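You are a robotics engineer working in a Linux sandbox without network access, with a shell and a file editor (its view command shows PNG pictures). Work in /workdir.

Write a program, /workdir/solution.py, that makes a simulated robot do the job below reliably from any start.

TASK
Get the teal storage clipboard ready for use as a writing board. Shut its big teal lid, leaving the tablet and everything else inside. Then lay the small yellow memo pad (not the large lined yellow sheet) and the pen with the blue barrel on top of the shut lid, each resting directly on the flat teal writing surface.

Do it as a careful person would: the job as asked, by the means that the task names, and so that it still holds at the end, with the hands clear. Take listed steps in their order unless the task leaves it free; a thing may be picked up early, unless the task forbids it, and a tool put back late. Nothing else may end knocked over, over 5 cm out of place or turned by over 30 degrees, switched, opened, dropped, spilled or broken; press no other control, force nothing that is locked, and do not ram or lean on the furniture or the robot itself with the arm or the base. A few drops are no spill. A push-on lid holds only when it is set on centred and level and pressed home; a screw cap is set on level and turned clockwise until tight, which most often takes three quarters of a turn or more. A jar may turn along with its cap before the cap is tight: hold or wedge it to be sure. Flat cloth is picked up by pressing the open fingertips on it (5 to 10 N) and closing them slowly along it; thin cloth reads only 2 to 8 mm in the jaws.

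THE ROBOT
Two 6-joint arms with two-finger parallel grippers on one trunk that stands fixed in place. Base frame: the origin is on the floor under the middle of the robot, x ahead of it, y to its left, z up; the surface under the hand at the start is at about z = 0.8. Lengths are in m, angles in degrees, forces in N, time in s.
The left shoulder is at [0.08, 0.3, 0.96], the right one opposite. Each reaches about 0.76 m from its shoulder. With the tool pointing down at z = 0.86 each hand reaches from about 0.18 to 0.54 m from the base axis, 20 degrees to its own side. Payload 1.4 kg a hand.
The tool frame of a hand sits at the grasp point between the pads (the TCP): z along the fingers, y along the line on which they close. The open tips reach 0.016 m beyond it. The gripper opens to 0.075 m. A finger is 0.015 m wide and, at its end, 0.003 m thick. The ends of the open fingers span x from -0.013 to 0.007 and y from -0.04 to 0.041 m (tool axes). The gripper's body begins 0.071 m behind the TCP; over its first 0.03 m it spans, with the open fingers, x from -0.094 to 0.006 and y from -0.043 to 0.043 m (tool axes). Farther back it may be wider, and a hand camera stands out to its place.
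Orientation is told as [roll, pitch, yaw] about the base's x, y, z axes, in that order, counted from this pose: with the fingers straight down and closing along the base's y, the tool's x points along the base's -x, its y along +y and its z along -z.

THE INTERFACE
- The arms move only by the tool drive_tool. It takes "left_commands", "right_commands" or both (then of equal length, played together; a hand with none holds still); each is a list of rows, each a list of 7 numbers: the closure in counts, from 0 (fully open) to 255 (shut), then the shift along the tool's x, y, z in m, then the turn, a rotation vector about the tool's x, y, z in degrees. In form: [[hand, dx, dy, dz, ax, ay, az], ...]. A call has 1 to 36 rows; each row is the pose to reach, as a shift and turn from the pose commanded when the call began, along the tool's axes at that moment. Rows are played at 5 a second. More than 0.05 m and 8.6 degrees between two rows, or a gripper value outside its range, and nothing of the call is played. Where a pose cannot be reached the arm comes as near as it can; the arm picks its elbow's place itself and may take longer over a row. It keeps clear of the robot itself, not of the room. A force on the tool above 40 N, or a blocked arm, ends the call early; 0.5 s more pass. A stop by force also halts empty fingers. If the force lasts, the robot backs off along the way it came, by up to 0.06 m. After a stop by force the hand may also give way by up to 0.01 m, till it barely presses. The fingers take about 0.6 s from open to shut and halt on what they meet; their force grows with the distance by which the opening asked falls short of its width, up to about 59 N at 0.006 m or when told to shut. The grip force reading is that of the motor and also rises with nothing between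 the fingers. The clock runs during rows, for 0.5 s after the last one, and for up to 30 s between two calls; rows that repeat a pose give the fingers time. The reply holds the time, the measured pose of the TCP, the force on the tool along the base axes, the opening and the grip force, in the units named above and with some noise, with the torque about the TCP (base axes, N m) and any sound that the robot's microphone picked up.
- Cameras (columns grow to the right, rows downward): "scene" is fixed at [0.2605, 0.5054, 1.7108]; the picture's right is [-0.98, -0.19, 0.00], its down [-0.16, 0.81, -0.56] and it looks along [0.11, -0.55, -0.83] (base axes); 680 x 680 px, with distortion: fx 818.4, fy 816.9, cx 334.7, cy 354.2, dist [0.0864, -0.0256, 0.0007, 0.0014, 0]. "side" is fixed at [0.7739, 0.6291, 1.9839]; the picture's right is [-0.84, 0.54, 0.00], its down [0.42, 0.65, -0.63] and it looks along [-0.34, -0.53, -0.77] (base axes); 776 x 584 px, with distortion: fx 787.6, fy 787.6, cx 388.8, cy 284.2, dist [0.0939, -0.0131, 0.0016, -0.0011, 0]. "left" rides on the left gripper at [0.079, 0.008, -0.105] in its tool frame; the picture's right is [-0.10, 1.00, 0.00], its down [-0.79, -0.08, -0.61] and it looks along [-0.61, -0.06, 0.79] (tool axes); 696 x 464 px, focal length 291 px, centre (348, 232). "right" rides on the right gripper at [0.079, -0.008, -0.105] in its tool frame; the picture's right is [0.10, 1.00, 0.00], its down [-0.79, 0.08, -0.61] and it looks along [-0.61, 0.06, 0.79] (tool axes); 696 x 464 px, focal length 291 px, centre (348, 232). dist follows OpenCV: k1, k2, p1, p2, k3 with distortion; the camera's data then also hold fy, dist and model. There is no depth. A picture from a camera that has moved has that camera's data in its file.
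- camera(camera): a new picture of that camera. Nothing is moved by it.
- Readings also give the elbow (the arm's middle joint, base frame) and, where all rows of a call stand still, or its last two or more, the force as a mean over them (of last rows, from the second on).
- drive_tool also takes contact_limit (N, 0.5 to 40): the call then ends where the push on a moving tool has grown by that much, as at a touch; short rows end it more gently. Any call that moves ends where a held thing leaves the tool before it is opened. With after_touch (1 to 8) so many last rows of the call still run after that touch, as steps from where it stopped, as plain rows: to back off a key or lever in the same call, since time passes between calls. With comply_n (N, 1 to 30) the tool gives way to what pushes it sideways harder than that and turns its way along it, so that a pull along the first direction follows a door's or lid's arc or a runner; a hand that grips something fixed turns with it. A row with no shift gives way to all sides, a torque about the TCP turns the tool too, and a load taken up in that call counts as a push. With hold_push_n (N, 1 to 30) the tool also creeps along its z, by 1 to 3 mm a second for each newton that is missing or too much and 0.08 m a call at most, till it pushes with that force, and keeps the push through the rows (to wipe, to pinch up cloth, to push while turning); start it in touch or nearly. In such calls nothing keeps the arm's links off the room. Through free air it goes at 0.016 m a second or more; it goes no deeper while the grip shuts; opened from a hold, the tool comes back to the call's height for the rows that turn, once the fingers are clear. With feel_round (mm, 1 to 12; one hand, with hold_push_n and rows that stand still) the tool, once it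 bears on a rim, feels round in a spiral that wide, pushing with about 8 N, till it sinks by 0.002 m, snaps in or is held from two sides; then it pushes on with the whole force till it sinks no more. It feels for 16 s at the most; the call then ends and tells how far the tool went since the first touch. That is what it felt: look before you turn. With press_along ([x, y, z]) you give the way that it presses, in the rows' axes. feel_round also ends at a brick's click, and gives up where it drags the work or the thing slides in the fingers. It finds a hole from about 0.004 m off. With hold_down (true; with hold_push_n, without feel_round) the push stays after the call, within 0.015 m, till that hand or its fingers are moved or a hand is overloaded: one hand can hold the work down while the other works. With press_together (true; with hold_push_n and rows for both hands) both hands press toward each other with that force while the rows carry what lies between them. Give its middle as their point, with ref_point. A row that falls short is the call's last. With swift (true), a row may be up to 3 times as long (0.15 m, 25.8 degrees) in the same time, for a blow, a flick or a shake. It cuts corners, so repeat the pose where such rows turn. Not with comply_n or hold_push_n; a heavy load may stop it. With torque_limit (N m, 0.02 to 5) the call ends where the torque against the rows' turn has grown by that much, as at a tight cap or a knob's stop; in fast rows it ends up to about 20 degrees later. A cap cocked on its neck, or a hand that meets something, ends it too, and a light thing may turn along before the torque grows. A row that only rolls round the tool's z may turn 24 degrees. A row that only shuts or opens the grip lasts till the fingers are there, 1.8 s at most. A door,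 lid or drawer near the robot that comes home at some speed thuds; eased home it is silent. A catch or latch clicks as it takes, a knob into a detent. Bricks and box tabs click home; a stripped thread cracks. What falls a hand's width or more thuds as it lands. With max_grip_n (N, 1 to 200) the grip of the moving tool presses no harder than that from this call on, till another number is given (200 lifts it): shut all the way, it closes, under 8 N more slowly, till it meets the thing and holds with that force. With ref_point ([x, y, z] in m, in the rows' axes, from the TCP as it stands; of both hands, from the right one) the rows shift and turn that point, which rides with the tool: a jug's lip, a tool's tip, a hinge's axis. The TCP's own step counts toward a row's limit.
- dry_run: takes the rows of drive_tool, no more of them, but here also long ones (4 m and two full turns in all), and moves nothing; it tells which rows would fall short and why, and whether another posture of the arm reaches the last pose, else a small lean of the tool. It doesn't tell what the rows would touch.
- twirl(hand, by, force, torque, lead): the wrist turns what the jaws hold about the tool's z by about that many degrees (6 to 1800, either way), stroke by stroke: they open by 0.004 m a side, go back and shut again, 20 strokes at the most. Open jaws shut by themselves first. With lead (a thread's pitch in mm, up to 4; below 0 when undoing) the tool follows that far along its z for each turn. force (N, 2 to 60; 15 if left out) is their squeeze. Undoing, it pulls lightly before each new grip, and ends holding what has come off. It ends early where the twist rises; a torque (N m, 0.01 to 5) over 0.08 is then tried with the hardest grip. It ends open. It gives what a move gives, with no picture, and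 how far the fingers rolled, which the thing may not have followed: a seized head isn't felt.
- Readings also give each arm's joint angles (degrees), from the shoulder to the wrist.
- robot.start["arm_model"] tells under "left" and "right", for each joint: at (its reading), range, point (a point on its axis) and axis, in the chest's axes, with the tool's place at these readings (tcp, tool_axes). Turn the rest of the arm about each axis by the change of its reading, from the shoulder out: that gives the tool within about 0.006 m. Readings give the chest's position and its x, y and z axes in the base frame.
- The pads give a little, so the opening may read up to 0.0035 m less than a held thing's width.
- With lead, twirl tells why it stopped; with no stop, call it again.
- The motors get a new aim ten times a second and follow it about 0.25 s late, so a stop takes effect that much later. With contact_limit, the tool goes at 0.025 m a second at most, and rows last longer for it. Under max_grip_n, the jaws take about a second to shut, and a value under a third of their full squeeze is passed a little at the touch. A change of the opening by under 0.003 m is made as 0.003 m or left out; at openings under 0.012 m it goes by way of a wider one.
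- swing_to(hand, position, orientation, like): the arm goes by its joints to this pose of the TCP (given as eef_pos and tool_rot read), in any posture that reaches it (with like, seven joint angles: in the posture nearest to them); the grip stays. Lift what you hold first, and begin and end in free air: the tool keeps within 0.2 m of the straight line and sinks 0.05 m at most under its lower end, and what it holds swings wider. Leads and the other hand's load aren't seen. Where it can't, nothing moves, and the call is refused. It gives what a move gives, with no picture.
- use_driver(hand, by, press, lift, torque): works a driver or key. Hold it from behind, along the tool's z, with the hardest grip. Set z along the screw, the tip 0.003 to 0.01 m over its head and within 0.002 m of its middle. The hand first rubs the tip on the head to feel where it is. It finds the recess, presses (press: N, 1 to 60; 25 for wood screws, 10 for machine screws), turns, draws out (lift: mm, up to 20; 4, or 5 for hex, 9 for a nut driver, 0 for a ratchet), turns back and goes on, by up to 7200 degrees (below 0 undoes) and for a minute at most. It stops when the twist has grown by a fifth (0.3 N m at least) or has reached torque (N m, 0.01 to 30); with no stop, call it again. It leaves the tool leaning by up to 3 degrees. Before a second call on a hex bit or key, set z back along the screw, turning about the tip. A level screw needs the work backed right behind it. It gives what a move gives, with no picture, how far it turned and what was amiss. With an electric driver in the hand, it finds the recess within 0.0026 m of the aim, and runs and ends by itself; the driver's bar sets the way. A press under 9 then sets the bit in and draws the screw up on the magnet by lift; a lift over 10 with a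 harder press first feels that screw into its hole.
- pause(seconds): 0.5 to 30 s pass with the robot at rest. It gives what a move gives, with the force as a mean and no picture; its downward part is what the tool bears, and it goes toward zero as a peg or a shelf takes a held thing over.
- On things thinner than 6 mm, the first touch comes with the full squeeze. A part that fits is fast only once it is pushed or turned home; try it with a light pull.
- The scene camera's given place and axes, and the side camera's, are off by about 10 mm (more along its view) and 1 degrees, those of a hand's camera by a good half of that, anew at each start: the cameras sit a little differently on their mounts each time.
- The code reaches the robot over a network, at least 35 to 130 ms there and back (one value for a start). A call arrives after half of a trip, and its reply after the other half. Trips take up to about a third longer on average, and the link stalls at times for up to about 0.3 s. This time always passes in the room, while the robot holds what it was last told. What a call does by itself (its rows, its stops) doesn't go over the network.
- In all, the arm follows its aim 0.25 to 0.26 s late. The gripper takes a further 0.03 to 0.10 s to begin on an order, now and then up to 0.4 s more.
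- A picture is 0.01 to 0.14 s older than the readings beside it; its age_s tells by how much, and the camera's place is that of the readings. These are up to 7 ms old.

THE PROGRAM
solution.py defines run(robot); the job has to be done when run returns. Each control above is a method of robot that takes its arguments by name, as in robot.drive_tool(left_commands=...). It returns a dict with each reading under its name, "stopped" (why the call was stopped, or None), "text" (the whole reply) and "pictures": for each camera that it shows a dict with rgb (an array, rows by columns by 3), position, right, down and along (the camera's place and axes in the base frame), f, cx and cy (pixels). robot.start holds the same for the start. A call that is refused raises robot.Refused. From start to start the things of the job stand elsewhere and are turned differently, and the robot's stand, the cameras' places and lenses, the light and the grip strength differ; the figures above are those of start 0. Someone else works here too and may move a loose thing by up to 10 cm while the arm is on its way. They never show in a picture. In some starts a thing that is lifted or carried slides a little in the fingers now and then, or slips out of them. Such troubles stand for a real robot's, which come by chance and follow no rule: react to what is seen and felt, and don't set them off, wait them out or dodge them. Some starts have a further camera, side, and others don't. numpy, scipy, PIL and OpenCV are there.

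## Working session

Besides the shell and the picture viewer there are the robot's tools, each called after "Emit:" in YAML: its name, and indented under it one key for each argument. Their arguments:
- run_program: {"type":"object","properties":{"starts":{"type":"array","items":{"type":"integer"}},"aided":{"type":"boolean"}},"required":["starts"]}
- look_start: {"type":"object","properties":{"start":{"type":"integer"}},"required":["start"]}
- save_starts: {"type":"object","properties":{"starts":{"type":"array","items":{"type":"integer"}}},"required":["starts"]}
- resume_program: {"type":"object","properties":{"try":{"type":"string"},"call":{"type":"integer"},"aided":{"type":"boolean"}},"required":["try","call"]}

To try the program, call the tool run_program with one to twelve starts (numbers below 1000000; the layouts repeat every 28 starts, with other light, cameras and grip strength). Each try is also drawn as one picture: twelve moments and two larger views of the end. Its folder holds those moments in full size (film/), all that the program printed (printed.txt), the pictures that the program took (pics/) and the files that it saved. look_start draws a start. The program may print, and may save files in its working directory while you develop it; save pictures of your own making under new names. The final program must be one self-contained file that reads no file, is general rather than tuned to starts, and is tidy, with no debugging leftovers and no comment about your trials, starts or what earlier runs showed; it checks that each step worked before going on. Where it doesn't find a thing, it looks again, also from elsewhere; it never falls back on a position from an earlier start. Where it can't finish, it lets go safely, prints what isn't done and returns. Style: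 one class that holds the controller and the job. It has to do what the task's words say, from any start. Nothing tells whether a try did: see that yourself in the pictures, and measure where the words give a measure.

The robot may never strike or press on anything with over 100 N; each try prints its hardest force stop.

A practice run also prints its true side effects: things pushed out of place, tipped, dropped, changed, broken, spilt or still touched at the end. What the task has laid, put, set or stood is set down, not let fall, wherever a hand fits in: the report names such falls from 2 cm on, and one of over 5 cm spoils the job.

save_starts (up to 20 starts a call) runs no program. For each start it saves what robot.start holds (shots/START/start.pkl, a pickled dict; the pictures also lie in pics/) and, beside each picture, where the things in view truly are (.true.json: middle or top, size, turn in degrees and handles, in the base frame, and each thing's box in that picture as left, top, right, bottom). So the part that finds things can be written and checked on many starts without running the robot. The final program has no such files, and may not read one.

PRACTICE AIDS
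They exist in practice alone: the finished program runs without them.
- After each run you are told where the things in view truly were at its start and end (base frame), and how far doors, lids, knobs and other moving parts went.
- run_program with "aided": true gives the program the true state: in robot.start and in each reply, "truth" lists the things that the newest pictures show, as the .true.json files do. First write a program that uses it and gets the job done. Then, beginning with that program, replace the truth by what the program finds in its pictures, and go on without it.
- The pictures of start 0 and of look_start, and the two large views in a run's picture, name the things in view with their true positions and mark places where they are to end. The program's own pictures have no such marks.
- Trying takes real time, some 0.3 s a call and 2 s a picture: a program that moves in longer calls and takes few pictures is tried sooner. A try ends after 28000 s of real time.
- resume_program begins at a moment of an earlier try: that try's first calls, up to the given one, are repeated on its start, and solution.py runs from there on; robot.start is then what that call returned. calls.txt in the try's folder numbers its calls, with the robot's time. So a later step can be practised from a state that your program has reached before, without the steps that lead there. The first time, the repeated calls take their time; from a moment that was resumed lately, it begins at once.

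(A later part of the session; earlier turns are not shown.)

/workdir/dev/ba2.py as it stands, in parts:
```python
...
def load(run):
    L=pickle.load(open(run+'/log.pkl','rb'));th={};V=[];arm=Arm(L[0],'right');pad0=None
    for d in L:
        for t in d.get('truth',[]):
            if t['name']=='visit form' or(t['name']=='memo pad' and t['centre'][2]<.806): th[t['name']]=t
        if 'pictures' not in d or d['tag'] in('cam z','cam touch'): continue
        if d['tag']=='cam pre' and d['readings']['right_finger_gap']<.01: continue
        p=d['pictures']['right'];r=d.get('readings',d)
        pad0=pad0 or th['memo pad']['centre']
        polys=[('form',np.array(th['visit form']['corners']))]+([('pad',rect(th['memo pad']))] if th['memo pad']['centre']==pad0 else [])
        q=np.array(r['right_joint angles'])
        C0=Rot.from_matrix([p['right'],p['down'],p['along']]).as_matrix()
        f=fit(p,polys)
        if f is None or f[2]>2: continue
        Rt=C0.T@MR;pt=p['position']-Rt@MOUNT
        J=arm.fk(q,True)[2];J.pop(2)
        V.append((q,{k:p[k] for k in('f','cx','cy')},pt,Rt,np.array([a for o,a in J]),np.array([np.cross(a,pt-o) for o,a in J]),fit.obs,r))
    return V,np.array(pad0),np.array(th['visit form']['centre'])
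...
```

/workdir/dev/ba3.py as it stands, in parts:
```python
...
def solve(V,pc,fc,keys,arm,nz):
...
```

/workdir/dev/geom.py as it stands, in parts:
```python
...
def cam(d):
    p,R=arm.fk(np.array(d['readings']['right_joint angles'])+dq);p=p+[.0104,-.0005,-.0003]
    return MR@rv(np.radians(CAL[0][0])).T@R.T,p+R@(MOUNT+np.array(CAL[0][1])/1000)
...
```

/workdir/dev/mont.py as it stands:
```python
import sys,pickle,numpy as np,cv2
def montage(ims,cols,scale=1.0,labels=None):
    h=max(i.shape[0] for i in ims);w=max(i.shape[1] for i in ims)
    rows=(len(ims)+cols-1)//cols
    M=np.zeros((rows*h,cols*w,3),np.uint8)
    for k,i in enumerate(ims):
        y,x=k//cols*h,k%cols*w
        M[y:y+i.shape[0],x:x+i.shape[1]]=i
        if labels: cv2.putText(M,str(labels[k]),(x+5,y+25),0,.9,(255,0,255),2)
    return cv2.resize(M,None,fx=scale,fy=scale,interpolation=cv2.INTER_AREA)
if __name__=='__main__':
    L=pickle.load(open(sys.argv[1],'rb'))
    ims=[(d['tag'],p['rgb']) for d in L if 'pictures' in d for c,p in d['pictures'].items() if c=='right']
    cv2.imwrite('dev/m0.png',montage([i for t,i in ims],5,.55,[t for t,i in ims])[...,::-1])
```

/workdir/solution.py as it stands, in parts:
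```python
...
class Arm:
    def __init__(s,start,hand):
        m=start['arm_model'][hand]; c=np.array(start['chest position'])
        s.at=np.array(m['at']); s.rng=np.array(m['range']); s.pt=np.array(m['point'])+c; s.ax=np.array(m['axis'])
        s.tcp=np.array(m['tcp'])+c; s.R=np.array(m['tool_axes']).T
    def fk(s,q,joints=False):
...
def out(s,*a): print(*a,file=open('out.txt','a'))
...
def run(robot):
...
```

View /workdir/dev/m0.png

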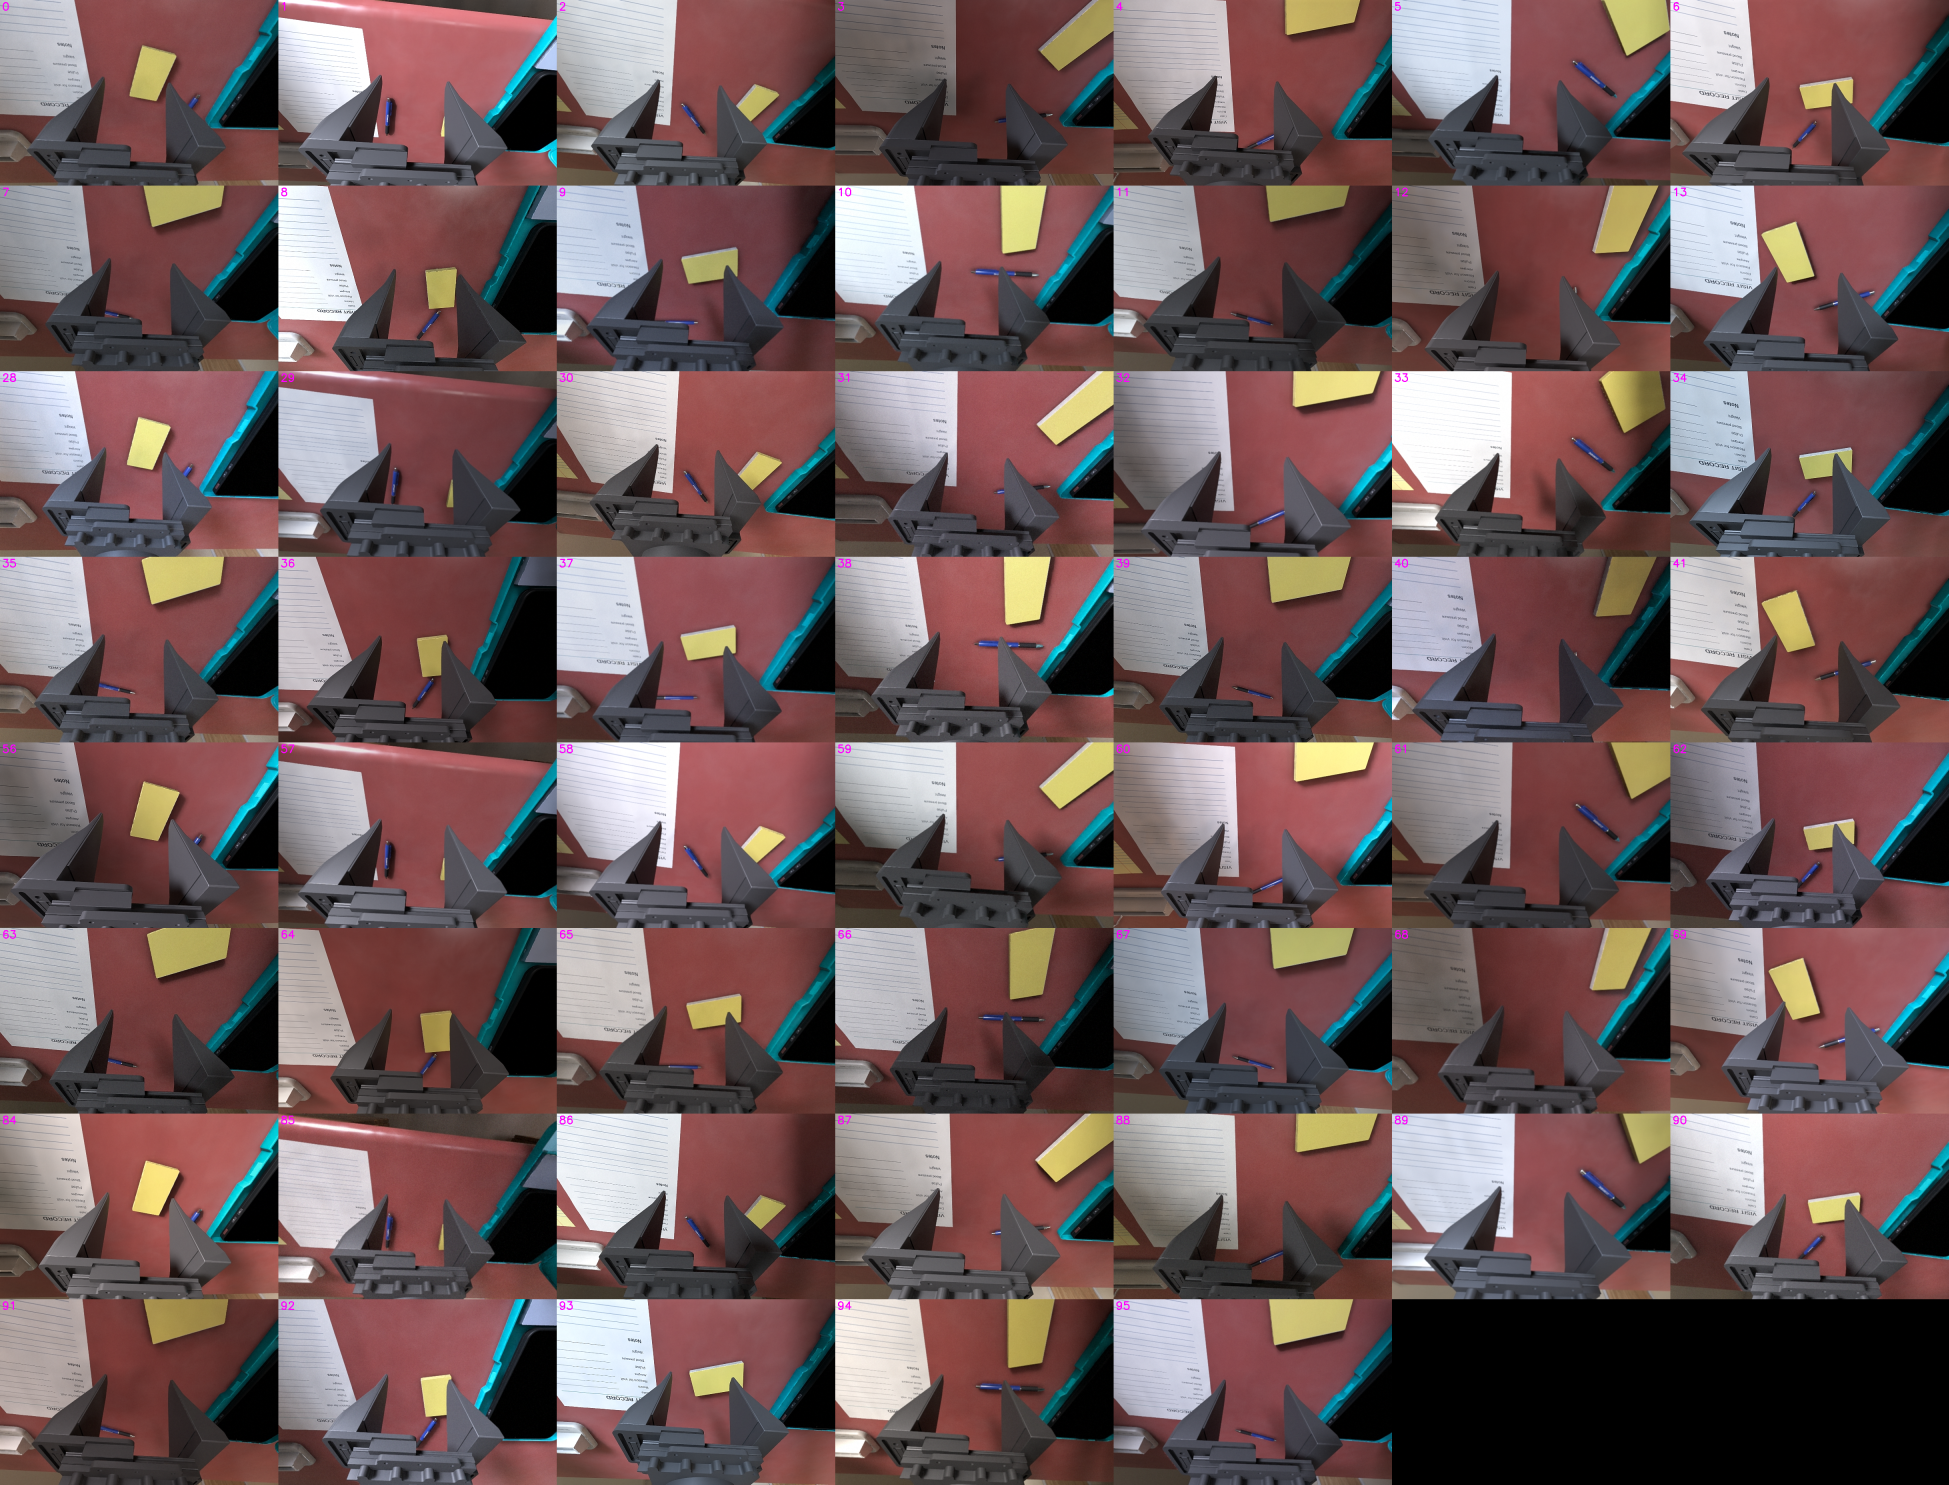

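```bash
cd /workdir && cat > dev/t1.py <<'E'
import os,pickle,numpy as np,cv2
from mont import montage
L=pickle.load(open('runs/004_start0/log.pkl','rb'))
T={}
for d in L:
    if 'pictures' in d and 'right' in d['pictures']: T.setdefault(d['tag'],[]).append(d['pictures']['right']['rgb'])
a=pickle.load(open('shots/84/start.pkl','rb'))['pictures']['right']['rgb']
b=T['cam hover'][1]
f=lambda i:cv2.resize((255*(i[170:420,60:590]/255.)**.7).astype(np.uint8),None,fx=2.6,fy=2.6,interpolation=cv2.INTER_CUBIC)
cv2.imwrite('dev/m0.png',np.vstack([f(a),f(b)])[...,::-1])
E
python3 dev/t1.py
```

```text
(no output)
```

View /workdir/dev/m0.png

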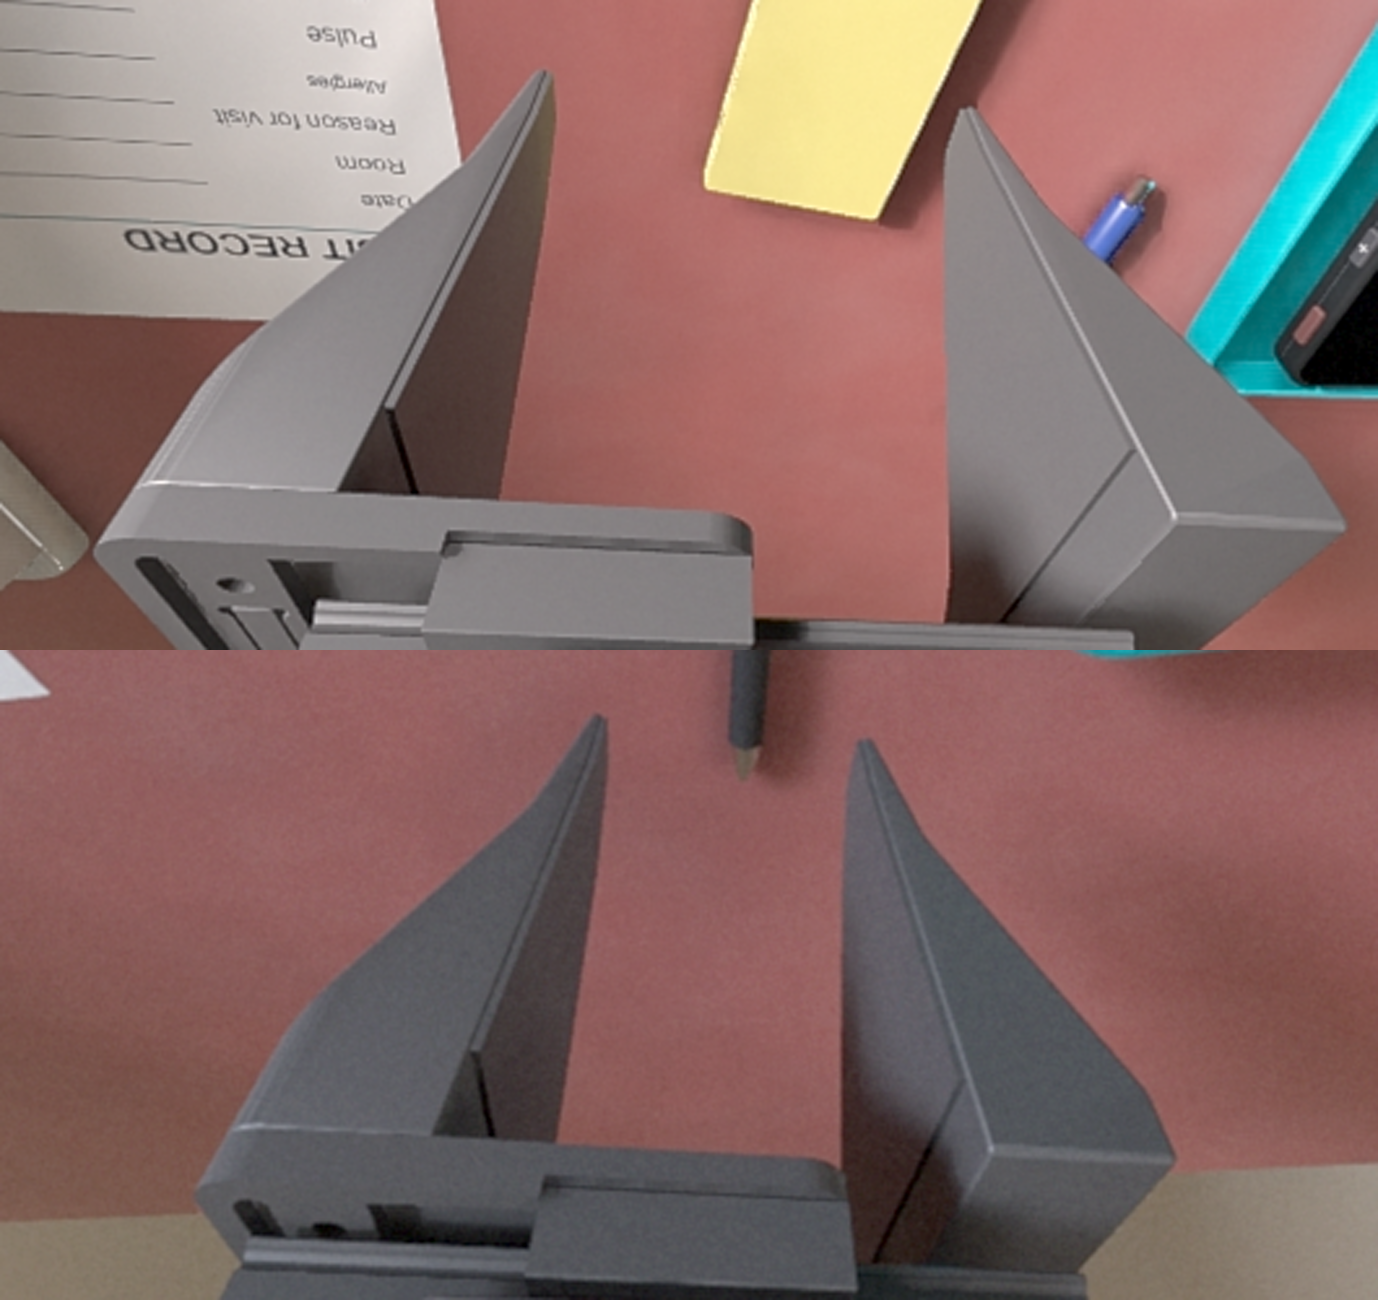

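```bash
cd /workdir && cp solution.py dev/explore4.py && cat > dev/core.py <<'E'
"""Shut the teal storage clipboard, then lay the memo pad and the blue pen on its lid.

The right hand does the work. One Kalman filter holds the errors of its joints and of its
camera's mount together with the places of the things. Every picture from that camera refines
the filter by matching the things' silhouettes to the edges of colour masks.

Lengths are in metres and angles in degrees. Poses are 4x4 matrices, single or stacked.
"""
import itertools

import cv2
import numpy as np
from numpy.linalg import inv, norm
from scipy.spatial.transform import Rotation


def pose(x=0, y=0, z=0, roll=0, pitch=0, yaw=0):
    values = np.stack(np.broadcast_arrays(x, y, z, roll, pitch, yaw), -1).astype(float)
    flat = values.reshape(-1, 6)
    frames = np.tile(np.eye(4), (len(flat), 1, 1))
    frames[:, :3, :3] = Rotation.from_euler("xyz", flat[:, 3:], degrees=True).as_matrix()
    frames[:, :3, 3] = flat[:, :3]
    return frames.reshape(values.shape[:-1] + (4, 4))


def apply(frame, points):
    return points @ np.swapaxes(frame[..., :3, :3], -1, -2) + frame[..., None, :3, 3]


def raised(frame, height):
    return pose(z=height) @ frame


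def turn_of(frame):
    """The rotation vector of a pose."""
    turns = Rotation.from_matrix(frame[..., :3, :3].reshape(-1, 3, 3))
    return turns.as_rotvec(degrees=True).reshape(frame.shape[:-2] + (3,))


def line(start, end):
    """Poses along the straight way from start (left out) to end."""
    change = inv(start) @ end
    shift, turn = change[:3, 3], turn_of(change)
    count = int(max(norm(shift) / 0.015, norm(turn) / 8)) + 1
    shares = np.arange(1, count + 1)[:, None] / count
    steps = pose(*(shares * shift).T)
    steps[:, :3, :3] = Rotation.from_rotvec(shares * turn, degrees=True).as_matrix()
    return start @ steps


def grid(*axes):
    return np.array(list(itertools.product(*axes)), float)


def slab(low, high, radius=1e-6, count=13):
    """Points round the lower and upper rim of a box with rounded corners."""
    low, high = np.array(low), np.array(high)
    shares = grid(*[np.linspace(0, 1, count)] * 2)
    rim = low[:2] + shares[(shares % 1 == 0).any(1)] * (high - low)[:2]
    core = np.clip(rim, low[:2] + radius, high[:2] - radius)
    rim = core + radius * (rim - core) / norm(rim - core, axis=1, keepdims=True)
    return np.array([(x, y, z) for z in (low[2], high[2]) for x, y in rim])


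def box_distance(points, solid):
    """Signed distance of points from the bounding box of a solid."""
    beyond = np.maximum(solid.min(0) - points, points - solid.max(0))
    return norm(np.maximum(beyond, 0), axis=-1) + np.minimum(beyond.max(-1), 0)


def sample(mask, pixels):
    """A mask's values at a table of pixels; NaN where it is hidden or ends."""
    pixels = np.clip(pixels, -9, 9999).astype(np.float32)
    return cv2.remap(mask, pixels, None, cv2.INTER_LINEAR, borderValue=np.nan)


def edge_offsets(mask, pixels, normals, reach=60):
    """How far along each outward normal the nearest edge of the mask lies; NaN for none."""
    steps = np.arange(-reach, reach + 1)
    values = sample(mask, pixels[:, None] + steps[:, None] * normals[:, None]) - 0.5
    inner, outer = values[:, :-1], values[:, 1:]
    leaves = (inner >= 0) & (outer < 0)
    offsets = np.where(leaves, steps[:-1] + inner / np.where(leaves, inner - outer, 1), np.nan)
    nearest = np.argmin(np.where(leaves, abs(offsets), np.inf), axis=1)
    return offsets[np.arange(len(offsets)), nearest]


DESK = 0.8
DOWN = np.diag([-1.0, 1.0, -1.0, 1.0])

# The hand, in the tool frame. A finger's sections are: z, back x, front x, thickness.
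FINGER = np.array([(0.0158, -0.003, 0.0065, 0.003), (0.008, -0.012, 0.0067, 0.004),
                   (-0.003, -0.021, 0.007, 0.005), (-0.042, -0.050, 0.009, 0.020),
                   (-0.062, -0.065, 0.011, 0.022)])
TIP = FINGER[0, 0]
PALM = slab((-0.11, -0.062, -0.2), (0.012, 0.062, -0.06), count=5)
CAMERA_CASE = slab((0.06, -0.03, -0.135), (0.11, 0.015, -0.09), count=2)
FULL_GAP = 0.075

# The clipboard: x along the hinge toward the clip, y toward the hinge, origin under its middle.
# The lid, its latch and its clip are given from the hinge.
BOARD_HEIGHT = 0.028
HINGE = pose(0, 0.1235, 0.017)
TRAY = slab((-0.1815, -0.1225, 0), (0.1815, 0.1225, 0.02), 0.022, 19)
FLAP = slab((-0.1815, -0.1225, 0), (-0.131, 0.1225, BOARD_HEIGHT))
LID = slab((-0.131, -0.246, 0), (0.1815, -0.004, 0.011), 0.015, 19)
LATCH = slab((-0.025, -0.254, -0.017), (0.029, -0.246, 0.011), count=2)
CLIP = slab((0.128, -0.186, 0), (0.1815, -0.061, 0.03), count=2)
WRITING_AREA = np.array([(-0.128, -0.115), (0.15, 0.115)])

# The loose things: x along their length, origin in their middle.
ITEMS = {"pad": slab((-0.048, -0.028, -0.0045), (0.048, 0.028, 0.0045), count=9),
         "pen": slab((-0.073, -0.0055, -0.005), (0.07, 0.0055, 0.005))}
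PAD_FACES = [grid((-0.048, 0.048), (-0.028, 0.028), [0.0045]),
             grid((-0.048, 0.048), [0.028], (-0.0045, 0.0045)),
             grid([-0.048], (-0.028, 0.028), (-0.0045, 0.0045)),
             grid([0.048], (-0.028, 0.028), (-0.0045, 0.0045))]
BARREL = slab((-0.005, -0.005, -0.061), (0.005, 0.005, 0.02), 0.005, 4)[:, ::-1]
PEN_GRIP = grid(np.linspace(0.036, 0.054, 7), [0], [0.003])

# Colours as lowest and highest (hue, saturation, value).
COLOURS = {"board": ((160, 0.42, 0.07), (205, 1, 9)), "pad": ((40, 0.25, 0.14), (85, 1, 9)),
           "pen": ((212, 0.33, 0.07), (275, 1, 9)), "fingers": ((0, 0, 0), (360, 0.27, 0.5))}
# How far a true silhouette may lie from that of its model.
SHAPE_ERROR = {"board": 0.002, "pad": 0.0004, "pen": 0.0015, "fingers": 0.0003}

# The filter's state. A thing's slot holds its pose; the board's ends with the lid's angle.
JOINTS, PLAY, SHIFT, MOUNT = slice(0, 6), slice(6, 12), slice(12, 15), slice(15, 21)
SLOTS = {"pad": slice(21, 27), "pen": slice(27, 33), "board": slice(33, 40)}
LID_ANGLE, STATE_SIZE = 39, 40
PLAY_SPREAD = (0.2, 0.1, 0.1, 0.15, 0.15, 0.15)
FLAT_SPREAD = (0.03, 0.03, 0.0007, 0.3, 0.3, 20)
LEANING_SPREAD = (0.03, 0.03, 0.006, 15, 12, 20)


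class ClipboardJob:
    """The controller of the right arm, its picture of the desk, and the job."""

    def __init__(self, robot):
        self.robot = robot
        self.reading = robot.start
        self.read_arm_model()
        self.aim = self.joints()
        self.gap = FULL_GAP
        self.clicked = False
        self.known = set()

        picture = robot.start["pictures"]["right"]
        self.lens = picture
        self.mount = inv(self.chain(self.aim)[-1]) @ self.given_camera(picture)
        height, width, _ = picture["rgb"].shape
        grey = picture["rgb"][-height // 10:, 2 * width // 5:3 * width // 5].mean((0, 1)) + 1
        self.white_balance = grey.mean() / grey

        self.state, self.cov = np.zeros(STATE_SIZE), np.eye(STATE_SIZE)
        self.assume(JOINTS, 0, (0.7, 1, 2, 4, 2, 4))
        self.assume(PLAY, 0, PLAY_SPREAD)
        self.assume(SHIFT, 0, (0.002, 0.002, 0.003))
        self.assume(MOUNT, 0, (0.008, 0.008, 0.008, 0.4, 0.4, 0.4))

    # Kinematics

    def read_arm_model(self):
        model = self.reading["arm_model"]["right"]
        chest = np.array(self.reading["chest position"])
        self.driven = norm(model["axis"], axis=1) > 0.5
        self.home, self.limits, self.axes, self.pivots = (
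            np.array(model[key])[self.driven] for key in ("at", "range", "axis", "point"))
        self.axes /= norm(self.axes, axis=1, keepdims=True)
        self.pivots += chest
        self.twists = np.zeros((6, 4, 4))
        self.twists[:, :3, :3] = np.cross(np.eye(3), self.axes[:, None])
        self.twists[:, :3, 3] = np.cross(self.pivots, self.axes)
        self.home_tool = pose(*(chest + model["tcp"]))
        self.home_tool[:3, :3] = Rotation.from_matrix(model["tool_axes"]).as_matrix().T

    def chain(self, joints):
        """How each link is moved from the home posture; last comes the tool's pose."""
        links = [np.eye(4)]
        for twist, angle in zip(self.twists, np.moveaxis(np.radians(joints - self.home), -1, 0)):
            angle = angle[..., None, None]
            screw = np.eye(4) + np.sin(angle) * twist + (1 - np.cos(angle)) * (twist @ twist)
            links.append(links[-1] @ screw)
        return links[1:] + [links[-1] @ self.home_tool]

    def joints(self):
        return np.array(self.reading["right_joint angles"])[self.driven]

    def footing(self, state):
        """The shift of the whole arm; the readings are nearly true in the home posture."""
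        stray = self.chain(self.home + state[..., JOINTS])[-1] - self.home_tool
        return pose(*(state[..., SHIFT] - stray[..., :3, 3]).T)

    def tool(self, joints=None, state=None):
        """The tool's true pose at the given joint readings, else at the present ones."""
        joints = self.joints() if joints is None else joints
        state = self.state if state is None else state
        return self.footing(state) @ self.chain(joints + state[..., JOINTS] + state[..., PLAY])[-1]

    # The picture of the desk

    def belief(self, slot, values, spread):
        """A copy of the filter in which one slot starts afresh."""
        state, cov = self.state.copy(), self.cov.copy()
        state[slot] = values
        cov[slot, :] = cov[:, slot] = 0
        cov[slot, slot] = np.diag(np.square(spread))
        return state, cov

    def assume(self, slot, values, spread):
        self.state, self.cov = self.belief(slot, values, spread)

    def frame(self, name, state=None):
        state = self.state if state is None else state
        if name == "lid":
            return self.frame("board", state) @ HINGE @ pose(roll=-state[..., LID_ANGLE])
        return pose(*state[..., SLOTS[name]].T[:6])

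    @staticmethod
    def finger_parts(gap, sections=FINGER):
        rings = [grid((back, front), (gap / 2, gap / 2 + thickness), [z])
                 for z, back, front, thickness in sections]
        return [np.vstack(pair) * (1, side, 1) for pair in zip(rings, rings[1:])
                for side in (-1, 1)]

    # Seeing

    @staticmethod
    def given_camera(picture):
        frame = pose(*picture["position"])
        frame[:3, :3] = np.column_stack([picture[key] for key in ("right", "down", "along")])
        return frame

    def camera(self, state):
        return self.tool(state=state) @ self.mount @ pose(*state[..., MOUNT].T)

    def project(self, points):
        """Pixels of points that are given in the hand camera's frame."""
        centre = np.array([self.lens["cx"], self.lens["cy"]]) - 0.5
        return centre + self.lens["f"] * points[..., :2] / np.maximum(points[..., 2:], 1e-3)

    def parts(self, name, state):
        """The convex parts of a thing that have its colour, each with its frame in the camera."""
        view = inv(self.camera(state))
        if name == "board":
            return [(view @ self.frame(name, state), TRAY), (view @ self.frame("lid", state), LID)]
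        if name == "fingers":
            frame = self.tool(state=state)
            solids = self.finger_parts(self.reading["right_finger_gap"])
        else:
            frame = self.frame(name, state)
            solids = PAD_FACES if name == "pad" else [BARREL]
        return [(view @ frame, solid) for solid in solids]

    def hull(self, frame, solid):
        """The points of a convex solid that make its silhouette, in order, and their pixels."""
        solid = solid[apply(frame, solid)[:, 2] > 0.01]
        pixels = self.project(apply(frame, solid))
        if len(solid) < 3:
            return solid[:0], pixels[:0]
        order = cv2.convexHull(pixels.astype(np.float32), returnPoints=False)[:, 0]
        return solid[order], pixels[order]

    def cover(self, parts, border):
        """The pixels on these parts or within a border of them."""
        canvas = np.zeros(self.lens["rgb"].shape[:2], np.uint8)
        for frame, solid in parts:
            pixels = np.round(self.hull(frame, solid)[1]).astype(np.int32)
            if len(pixels):
                cv2.fillConvexPoly(canvas, pixels, 1)
        return cv2.dilate(canvas, np.ones((2 * border + 1,) * 2, np.uint8)) > 0

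    def hidden(self, name):
        """The pixels that tell nothing about a thing."""
        view = inv(self.camera(self.state))
        parts = [(view @ self.tool(), PALM)]
        if name != "fingers":
            parts += self.parts("fingers", self.state)
        if name == "board" and name in self.known:
            parts.append((view @ self.frame(name), FLAP))
        return self.cover(parts, 4 if "fingers" in self.known else 20)

    def outline(self, name, states):
        """Points round the silhouette in the first state: pixels per state, normals, depths."""
        spacing = {"board": 0.01, "pad": 0.003}.get(name, 0.002)
        pieces, polygons = [], []
        for frames, solid in self.parts(name, states):
            corners, pixels = self.hull(frames[0], solid)
            if len(corners) < 3:
                continue
            normals = (np.roll(pixels, -1, 0) - pixels)[:, ::-1] * (1, -1)
            normals /= norm(normals, axis=1, keepdims=True)
            sides = np.roll(corners, -1, 0) - corners
            lengths = np.r_[0, np.cumsum(norm(sides, axis=1))]
            marks = np.arange(spacing / 2, lengths[-1], spacing)
            share, side = np.modf(np.interp(marks, lengths, np.arange(len(lengths))))
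            side = side.astype(int) % len(sides)
            points = apply(frames, corners[side] + share[:, None] * sides[side])
            pieces.append((points, normals[side]))
            polygons.append((normals, (normals * pixels).sum(1)))
        if not pieces:
            return np.zeros((len(states), 0, 2)), np.zeros((0, 2)), np.zeros(0)
        points, normals = (np.concatenate(column, -2) for column in zip(*pieces))
        pixels = self.project(points)
        beside = pixels[0] + 0.3 * normals
        free = np.all([(beside @ out.T > limit).any(1) for out, limit in polygons], 0)
        return pixels[:, free], normals[free], points[0, free, 2]

    @staticmethod
    def colour_mask(rgb, name):
        smooth = cv2.GaussianBlur((rgb / 255).astype(np.float32), (0, 0), 0.8)
        mask = cv2.inRange(cv2.cvtColor(smooth + 0.015, cv2.COLOR_RGB2HSV), *COLOURS[name])
        size = 7 if name == "pen" else 3
        mask = cv2.morphologyEx(mask, cv2.MORPH_CLOSE, np.ones((size, size), np.uint8))
        return cv2.medianBlur(mask, 3).astype(np.float32) / 255

    @staticmethod
    def blobs(name, mask, picture, camera, level):
        """(x, y, yaw) on a level plane of the likeliest patches of a mask."""
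        length, width = {"board": (0.4, 0.3), "pad": (0.1, 0.06), "pen": (0.085, 0.012)}[name]
        contours, _ = cv2.findContours((mask > 0.5).astype(np.uint8), cv2.RETR_EXTERNAL,
                                       cv2.CHAIN_APPROX_NONE)
        found = []
        for contour in contours:
            slopes = (contour[:, 0] + 0.5 - (picture["cx"], picture["cy"])) / picture["f"]
            rays = np.c_[slopes, np.ones(len(slopes))] @ camera[:3, :3].T
            rays = rays[rays[:, 2] < -0.3]
            if len(rays) < 30:
                continue
            points = camera[:2, 3] + rays[:, :2] * (level - camera[2, 3]) / rays[:, 2:]
            middle, sides, yaw = cv2.minAreaRect(points.astype(np.float32))
            misfit = (abs(max(sides) - length) + abs(min(sides) - width)) / length
            if misfit < 0.8 or (name == "board" and max(sides) > 0.1):
                found.append((misfit, (*middle, yaw + 90 * (sides[1] > sides[0]))))
        return [place for _, place in sorted(found)[:3]]

    def fit(self, name, mask, prior, cov):
        """Update a belief so that the silhouette meets the mask's edges.

        Gives the new belief, the share of the outline in view and how well that share is met.
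        """
        information, state, step = inv(cov), prior, 1e-5
        nudges = np.vstack([np.zeros(STATE_SIZE), step * np.eye(STATE_SIZE)])
        for slack in (16, 12, 8, 5, 3, 2, 1, 1, 1):
            pixels, normals, depths = self.outline(name, state + nudges)
            if len(depths) < 10:
                return (prior, cov), 0, 0
            in_view = np.isfinite(sample(mask, pixels[:1])[0])
            if in_view.sum() < 10:
                return (prior, cov), 0, 0
            tolerance = slack * np.hypot(0.8, SHAPE_ERROR[name] * self.lens["f"] / depths)
            misses = edge_offsets(mask, pixels[0], normals) / tolerance
            used = in_view & np.isfinite(misses)
            misses = misses[used]
            slopes = (((pixels[1:] - pixels[0]) * normals).sum(-1) / tolerance / step)[:, used]
            # Neighbouring points err alike, so a whole outline counts as twenty measurements.
            weighted = slopes * (20 / len(depths) / (1 + (misses / 2) ** 2) ** 2)
            total = information + weighted @ slopes.T
            state = state + np.linalg.solve(total, weighted @ misses + information @ (prior - state))
        surprise = (state - prior) @ information @ (state - prior)
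        match = np.sum(1 / (1 + (misses / 2.5) ** 4)) / in_view.sum() - surprise / 200
        return (state, inv(total)), in_view.mean(), match

    def item_guesses(self, name, mask, dark):
        """Beliefs in which a patch of the mask is the thing: on desk or lid, or across the edge."""
        camera, solid = self.camera(self.state), ITEMS[name]
        for rest in (0, BOARD_HEIGHT, 0.6 * BOARD_HEIGHT):
            z = DESK + rest + solid[:, 2].max()
            for x, y, yaw in self.blobs(name, mask, self.lens, camera, z):
                yaws = [yaw, yaw + 180]
                frames = pose(x, y, z, yaw=yaws)
                if name == "pen":
                    frames = frames @ pose(-BARREL[:, 0].mean())
                    grips = sample(dark, self.project(apply(inv(camera) @ frames, PEN_GRIP)))
                    side = np.argmax(np.nan_to_num(grips, nan=0.3).mean(1))
                    frames, yaws = [frames[side]], [yaws[side]]
                for frame, turn in zip(frames, yaws):
                    over = self.share_over_board(apply(frame, solid))
                    flat = rest in (0, BOARD_HEIGHT)
                    if {0: over < 0.1, BOARD_HEIGHT: over > 0.35}.get(rest, 0 < over < 0.6):
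                        spread = FLAT_SPREAD if flat else LEANING_SPREAD
                        yield self.belief(SLOTS[name], (*frame[:3, 3], 0, 0, turn), spread)

    def share_over_board(self, points):
        if "board" not in self.known:
            return 0
        local = apply(inv(self.frame("board")), points)
        return np.mean(box_distance(local[:, :2], TRAY[:, :2]) < -0.003)

    def board_guesses(self, mask):
        """The few poses of a coarse grid that have most teal just inside the rims, least outside."""
        around = np.arange(-0.25, 0.251, 0.025)
        if "board" in self.known:
            x, y, *_, yaw, _ = self.state[SLOTS["board"]]
            yaws, angles = yaw + np.arange(-40, 41, 10), (0, 95)
        else:
            blobs = self.blobs("board", mask, self.lens, self.camera(self.state), DESK + 0.1)
            if not blobs:
                return []
            (x, y, _), yaws, angles = blobs[0], np.arange(-180, 180, 15), [95]
        guesses = grid(x + around, y + around, [DESK], [0], [0], yaws, angles)
        trays = inv(self.camera(self.state)) @ pose(*guesses.T[:6])
        lids = trays @ HINGE @ pose(roll=-guesses[:, 6])
        score = 0
        for frames, solid in ((trays, TRAY[::3]), (lids, LID[::3])):
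            middle = solid.mean(0)
            inside, outside = (
                sample(mask, self.project(apply(frames, middle + scale * (solid - middle))))
                for scale in (0.92, 1.15))
            score += np.nansum(inside - outside, axis=1)
        return [self.belief(SLOTS["board"], guess, FLAT_SPREAD + (10,))
                for guess in guesses[np.argsort(-score)[:8]]]

    def locate(self, name, masks):
        """Follow a known thing in a picture, else search the picture for it. True if seen."""
        mask = np.where(self.hidden(name), np.float32("nan"), masks[name])
        if name in self.known:
            belief, share, match = self.fit(name, mask, self.state, self.cov)
            if share < 0.35:
                return False
            if match > 0.7:
                self.state, self.cov = belief
                return True
        if name == "fingers":
            guesses = [(self.state, self.cov)]
        elif name == "board":
            guesses = self.board_guesses(mask)
        else:
            guesses = self.item_guesses(name, mask, masks["fingers"] + 0 * mask)
        best = 0.7
        seen = False
        for belief, share, match in [self.fit(name, mask, *guess) for guess in guesses]:
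            if share > 0.6 and match > best:
                (self.state, self.cov), best, seen = belief, match, True
                self.known.add(name)
        return seen

    def study(self, picture):
        """Take in a picture of the hand camera. Gives the names of the things seen in it."""
        rgb = picture["rgb"] * self.white_balance
        masks = {name: self.colour_mask(rgb, name) for name in COLOURS}
        if "fingers" not in self.known:
            self.locate("fingers", masks)
        seen = {name for name in ("board", *ITEMS) if self.locate(name, masks)}
        self.assume(PLAY, 0, PLAY_SPREAD)
        return seen
E
cat > dev/off.py <<'E'
import sys,os,pickle,types,time,numpy as np,cv2
import core
from core import *
from mont import montage
np.set_printoptions(precision=3,suppress=True,linewidth=200)
COL={'board':(255,255,0),'pad':(255,0,0),'pen':(0,255,0),'fingers':(0,255,255)}
def job(start): return ClipboardJob(types.SimpleNamespace(start=start))
def draw(j,rgb,names=None,masks=False,state=None):
    im=rgb.copy()
    for n in names or j.known:
        if masks:
            m=j.colour_mask(rgb*j.white_balance,n)>.5
            e=m&~(cv2.erode(m.astype(np.uint8),np.ones((3,3),np.uint8))>0); im[e]=(255,255,255)
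        px,no,d=j.outline(n,(j.state if state is None else state)[None])
        for u in px[0]:
            if abs(u).max()<2000: cv2.circle(im,(int(round(u[0])),int(round(u[1]))),1,COL[n],-1)
    return im
def shots(): return sorted(int(s) for s in os.listdir('shots'))
def start(s): return pickle.load(open(f'shots/{s}/start.pkl','rb'))
def save(ims,cols,scale,labels=None,f='dev/m0.png'): cv2.imwrite(f,montage(ims,cols,scale,labels)[...,::-1])
E
cat > dev/t1.py <<'E'
from off import *
ims=[];lab=[]
for s in shots():
    st=start(s);j=job(st);rgb=st['pictures']['right']['rgb']
    m=np.where(j.hidden('fingers'),np.float32('nan'),j.colour_mask(rgb*j.white_balance,'fingers'))
    t=time.time();b,sh,ma=j.fit('fingers',m,j.state,j.cov);j.state=b[0]
    if s in(0,6,8,9): print(s,'%.2f %.2f'%(sh,ma),j.mount[:3,:3]@j.state[MOUNT][:3]*1000,j.state[MOUNT][3:],j.white_balance,time.time()-t)
    ims.append((ma,draw(j,rgb,['fingers'],True)[150:400,50:620],'%d %.2f'%(s,ma)))
ims.sort(key=lambda a:a[0]);print(np.array([a[0] for a in ims]))
sel=ims[:12]+ims[-3:]
save([a[1] for a in sel],3,1,[a[2] for a in sel])
E
python3 dev/t1.py
```

```text
0 0.40 0.72 [-1.042  4.422  7.425] [-0.131  0.033  0.09 ] [1.041 1.021 0.944] 0.028026103973388672
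6 0.42 0.66 [-1.177 10.329  8.924] [-0.084  0.046 -0.064] [1.007 1.024 0.971] 0.02691364288330078
8 0.37 0.72 [  3.772 -10.373   9.408] [-0.069 -0.032  0.143] [1.011 1.032 0.96 ] 0.02767014503479004
9 0.43 0.76 [-4.206  3.879  6.539] [-0.129 -0.014 -0.033] [1.115 1.034 0.88 ] 0.027987241744995117
[0.507 0.568 0.649 0.66  0.664 0.67  0.687 0.692 0.696 0.698 0.699 0.7   0.708 0.709 0.718 0.721 0.723 0.724 0.725 0.735 0.735 0.738 0.742 0.743 0.745 0.746 0.747 0.748 0.748 0.756 0.757 0.757 0.762
 0.765 0.769 0.778 0.785 0.802 0.807 0.813 0.847 0.89  0.894 0.894 0.894 0.9   0.901 0.906 0.91  0.919 0.927 0.929 0.948 0.956]
```

View /workdir/dev/m0.png

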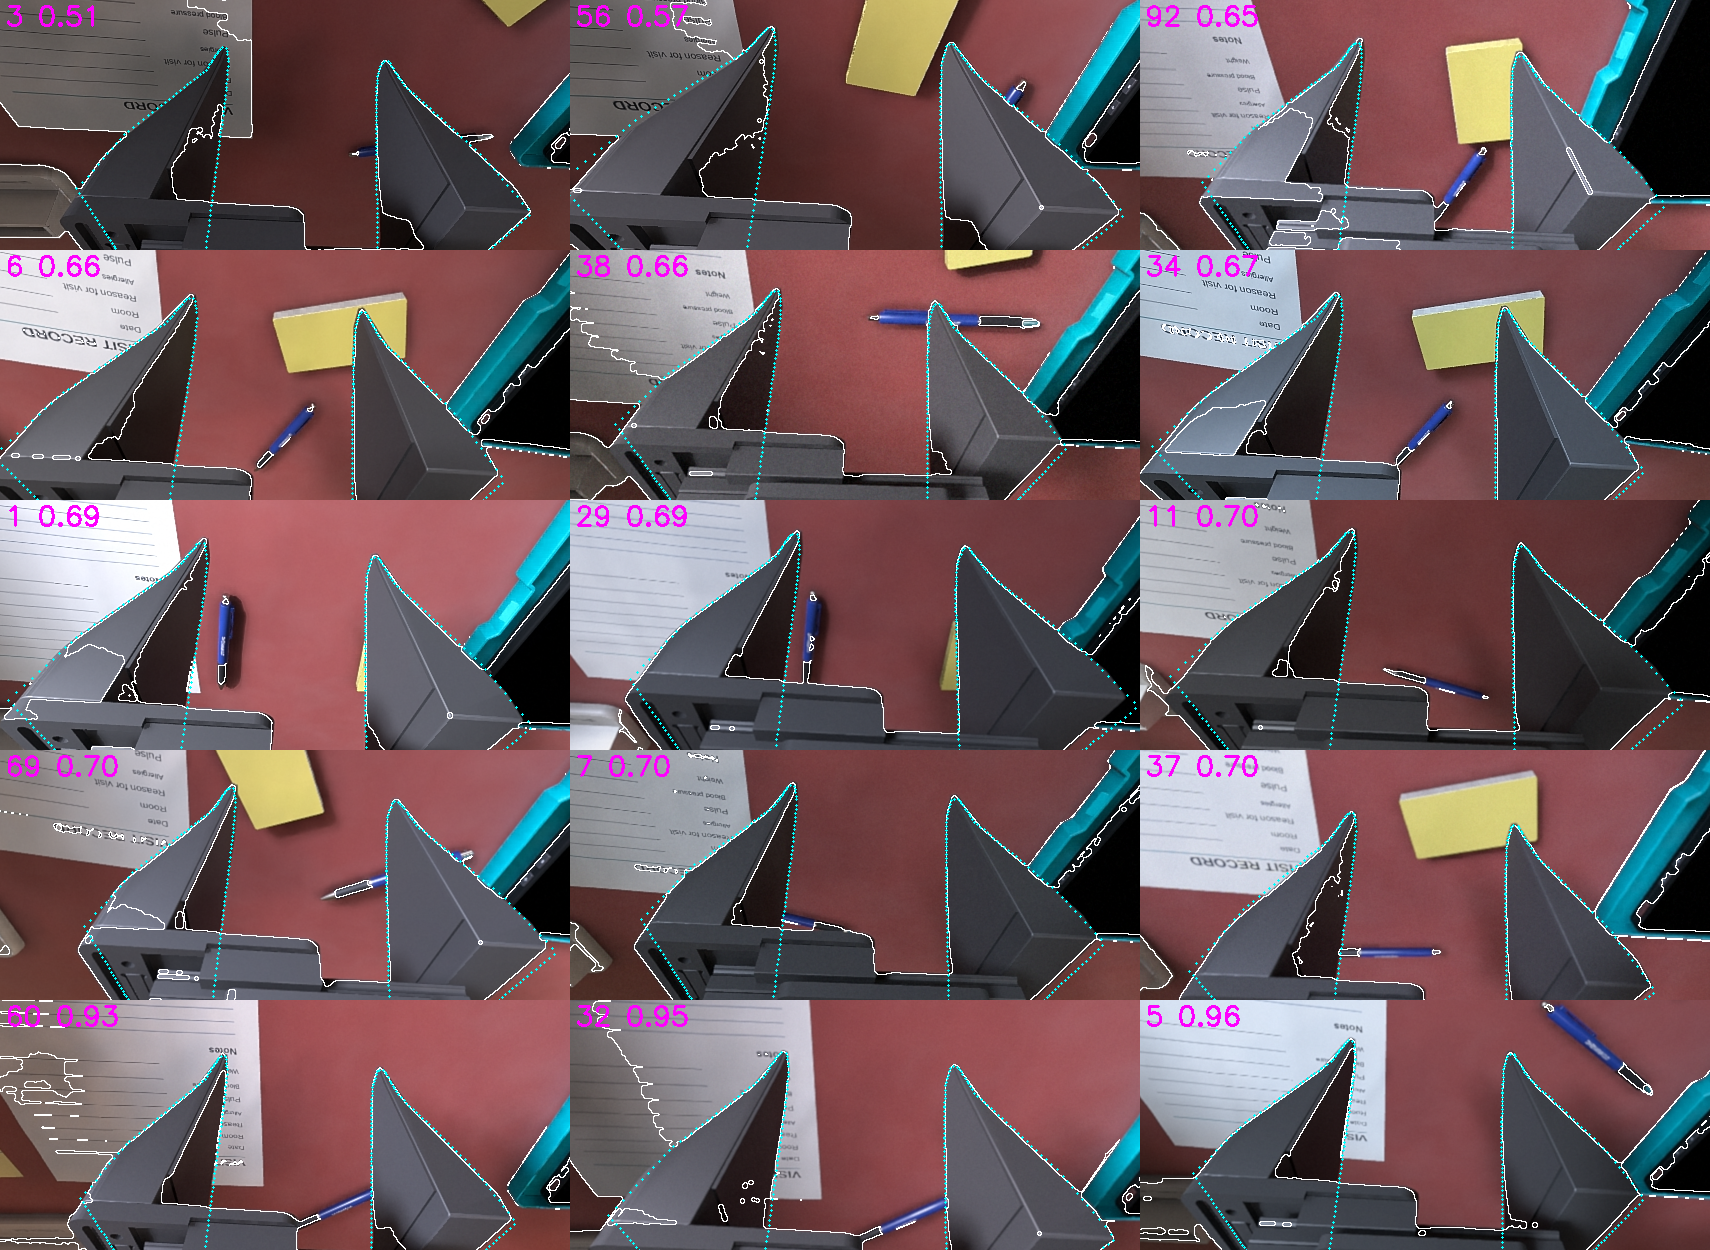

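```bash
cd /workdir && python3 - <<'E'
s=open('dev/core.py').read()
s=s.replace('smooth + 0.015','smooth + 0.08')
a=s.index('COLOURS = ');b=s.index('# How far a true')
s=s[:a]+'''COLOURS = {"board": ((160, 0.36, 0), (205, 1, 9)), "pad": ((40, 0.2, 0), (85, 1, 9)),
           "pen": ((212, 0.27, 0), (275, 1, 9)), "fingers": ((0, 0, 0), (360, 0.24, 0.6))}
'''+s[b:]
s=s.replace('def finger_parts(gap, sections=FINGER)','def finger_parts(gap)').replace('thickness in sections]','thickness in FINGER]')
open('dev/core.py','w').write(s)
E
cat > dev/fingerfit.py <<'E'
from off import *
from scipy.optimize import least_squares
# pictures: start pictures, plus other gaps from run 004
J=[]
for s in shots()[::2]:
    st=start(s);j=job(st);J.append((j,[(st,st['pictures']['right']['rgb'])],s))
for run in['004_start0','004_start2','004_start11','003_start0','003_start6','003_start8','003_start9']:
    L=pickle.load(open(f'runs/{run}/log.pkl','rb'));j=job(L[0])
    P=[(d['readings'],d['pictures']['right']['rgb']) for d in L[1:] if 'pictures' in d and 'right' in d['pictures'] and d['tag'] in('cam hover','cam low','cam P6','cam p','cam left')]
    J.append((j,P[::(4 if run[2]=='3' else 1)],run))
M=[]
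for j,P,s in J:
    j.s0,j.c0=j.state.copy(),j.cov.copy();j.masks=[j.colour_mask(rgb*j.white_balance,'fingers') for r,rgb in P]
free=[(0,1),(0,3),(1,1),(1,3),(2,0),(2,1),(2,3),(3,1),(3,3),(3,2),(2,2)]
F0=FINGER.copy()
for it in range(6):
    H=np.eye(len(free))/.003**2;g=H@np.array([F0[f]-FINGER[f] for f in free]);Q=[]
    for j,P,s in J:
        st,c=j.s0,j.c0;ms=[]
        for (r,rgb),m in zip(P,j.masks):
            j.reading=r;m=np.where(j.hidden('fingers'),np.float32('nan'),m);ms.append(m)
            (st,c),sh,ma=j.fit('fingers',m,st,c);Q.append(ma)
        j.state=st;j.known.add('fingers');A=[];b=[]
        for (r,rgb),m in zip(P,ms):
            j.reading=r;px,no,d=j.outline('fingers',st[None]);off=edge_offsets(m,px[0],no);ok=(abs(off)<3)&np.isfinite(sample(m,px)[0])
            U=(px[0]+off[:,None]*no)[ok]
            def dist(x):
                hs=[j.hull(f,so)[1].astype(np.float32) for f,so in j.parts('fingers',x)]
                return np.array([max(cv2.pointPolygonTest(h,(float(u[0]),float(u[1])),True) for h in hs) for u in U])
            r0=dist(st);cols=[]
            for f in free:
                FINGER[f]+=1e-4;cols.append((dist(st)-r0)/1e-4);FINGER[f]-=1e-4
            for k in range(3):
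                x=st.copy();x[15+k]+=1e-4;cols.append((dist(x)-r0)/1e-4)
            w=1/np.sqrt(1+(r0/.7)**2)/3;A.append(np.array(cols).T*w[:,None]);b.append(-r0*w)
        A=np.vstack(A);b=np.concatenate(b);N=A[:,-3:];Pj=lambda v:v-N@np.linalg.lstsq(N,v,rcond=None)[0]
        A=Pj(A[:,:-3]);b=Pj(b);H+=A.T@A;g+=A.T@b
    dx=np.linalg.solve(H,g)
    for f,v in zip(free,dx): FINGER[f]+=v*.8
    print(it,np.mean(Q),np.min(Q))
print((FINGER*1000).round(1))
for j,P,s in J[-7:]: print(s,j.mount[:3,:3]@j.state[MOUNT][:3]*1000,j.state[MOUNT][3:])
E
time python3 dev/fingerfit.py
```

```text
0 0.786372778528924 0.45684383174193244
1 0.7825988344667378 0.4707017479160879
2 0.7928648571328174 0.46728217360951835
3 0.7993464156745644 0.4714327621330863
4 0.8025537563405815 0.4724796649029719
5 0.8038550905768866 0.45806660566991664
[[ 15.8  -4.4   6.5   2.2]
 [  8.  -12.3   6.7   3.6]
 [ -8.8 -24.6   6.6   6.6]
 [-42.  -47.5   6.2  21.1]
 [-62.  -65.   11.   22. ]]
004_start0 [-2.293  4.055  7.744] [-0.165  0.197 -0.069]
004_start2 [5.835 7.941 0.886] [0.064 0.442 0.043]
004_start11 [-10.775   2.105   2.894] [0.146 0.192 0.133]
003_start0 [-2.207  4.446  7.668] [-0.185  0.072 -0.019]
003_start6 [-2.805 10.563  9.064] [-0.03   0.169  0.104]
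003_start8 [  2.476 -10.691  10.163] [0.009 0.198 0.281]
003_start9 [-4.525  3.688  3.171] [-0.068 -0.044 -0.25 ]
real	0m22.263s
user	0m22.617s
sys	0m0.681s
```

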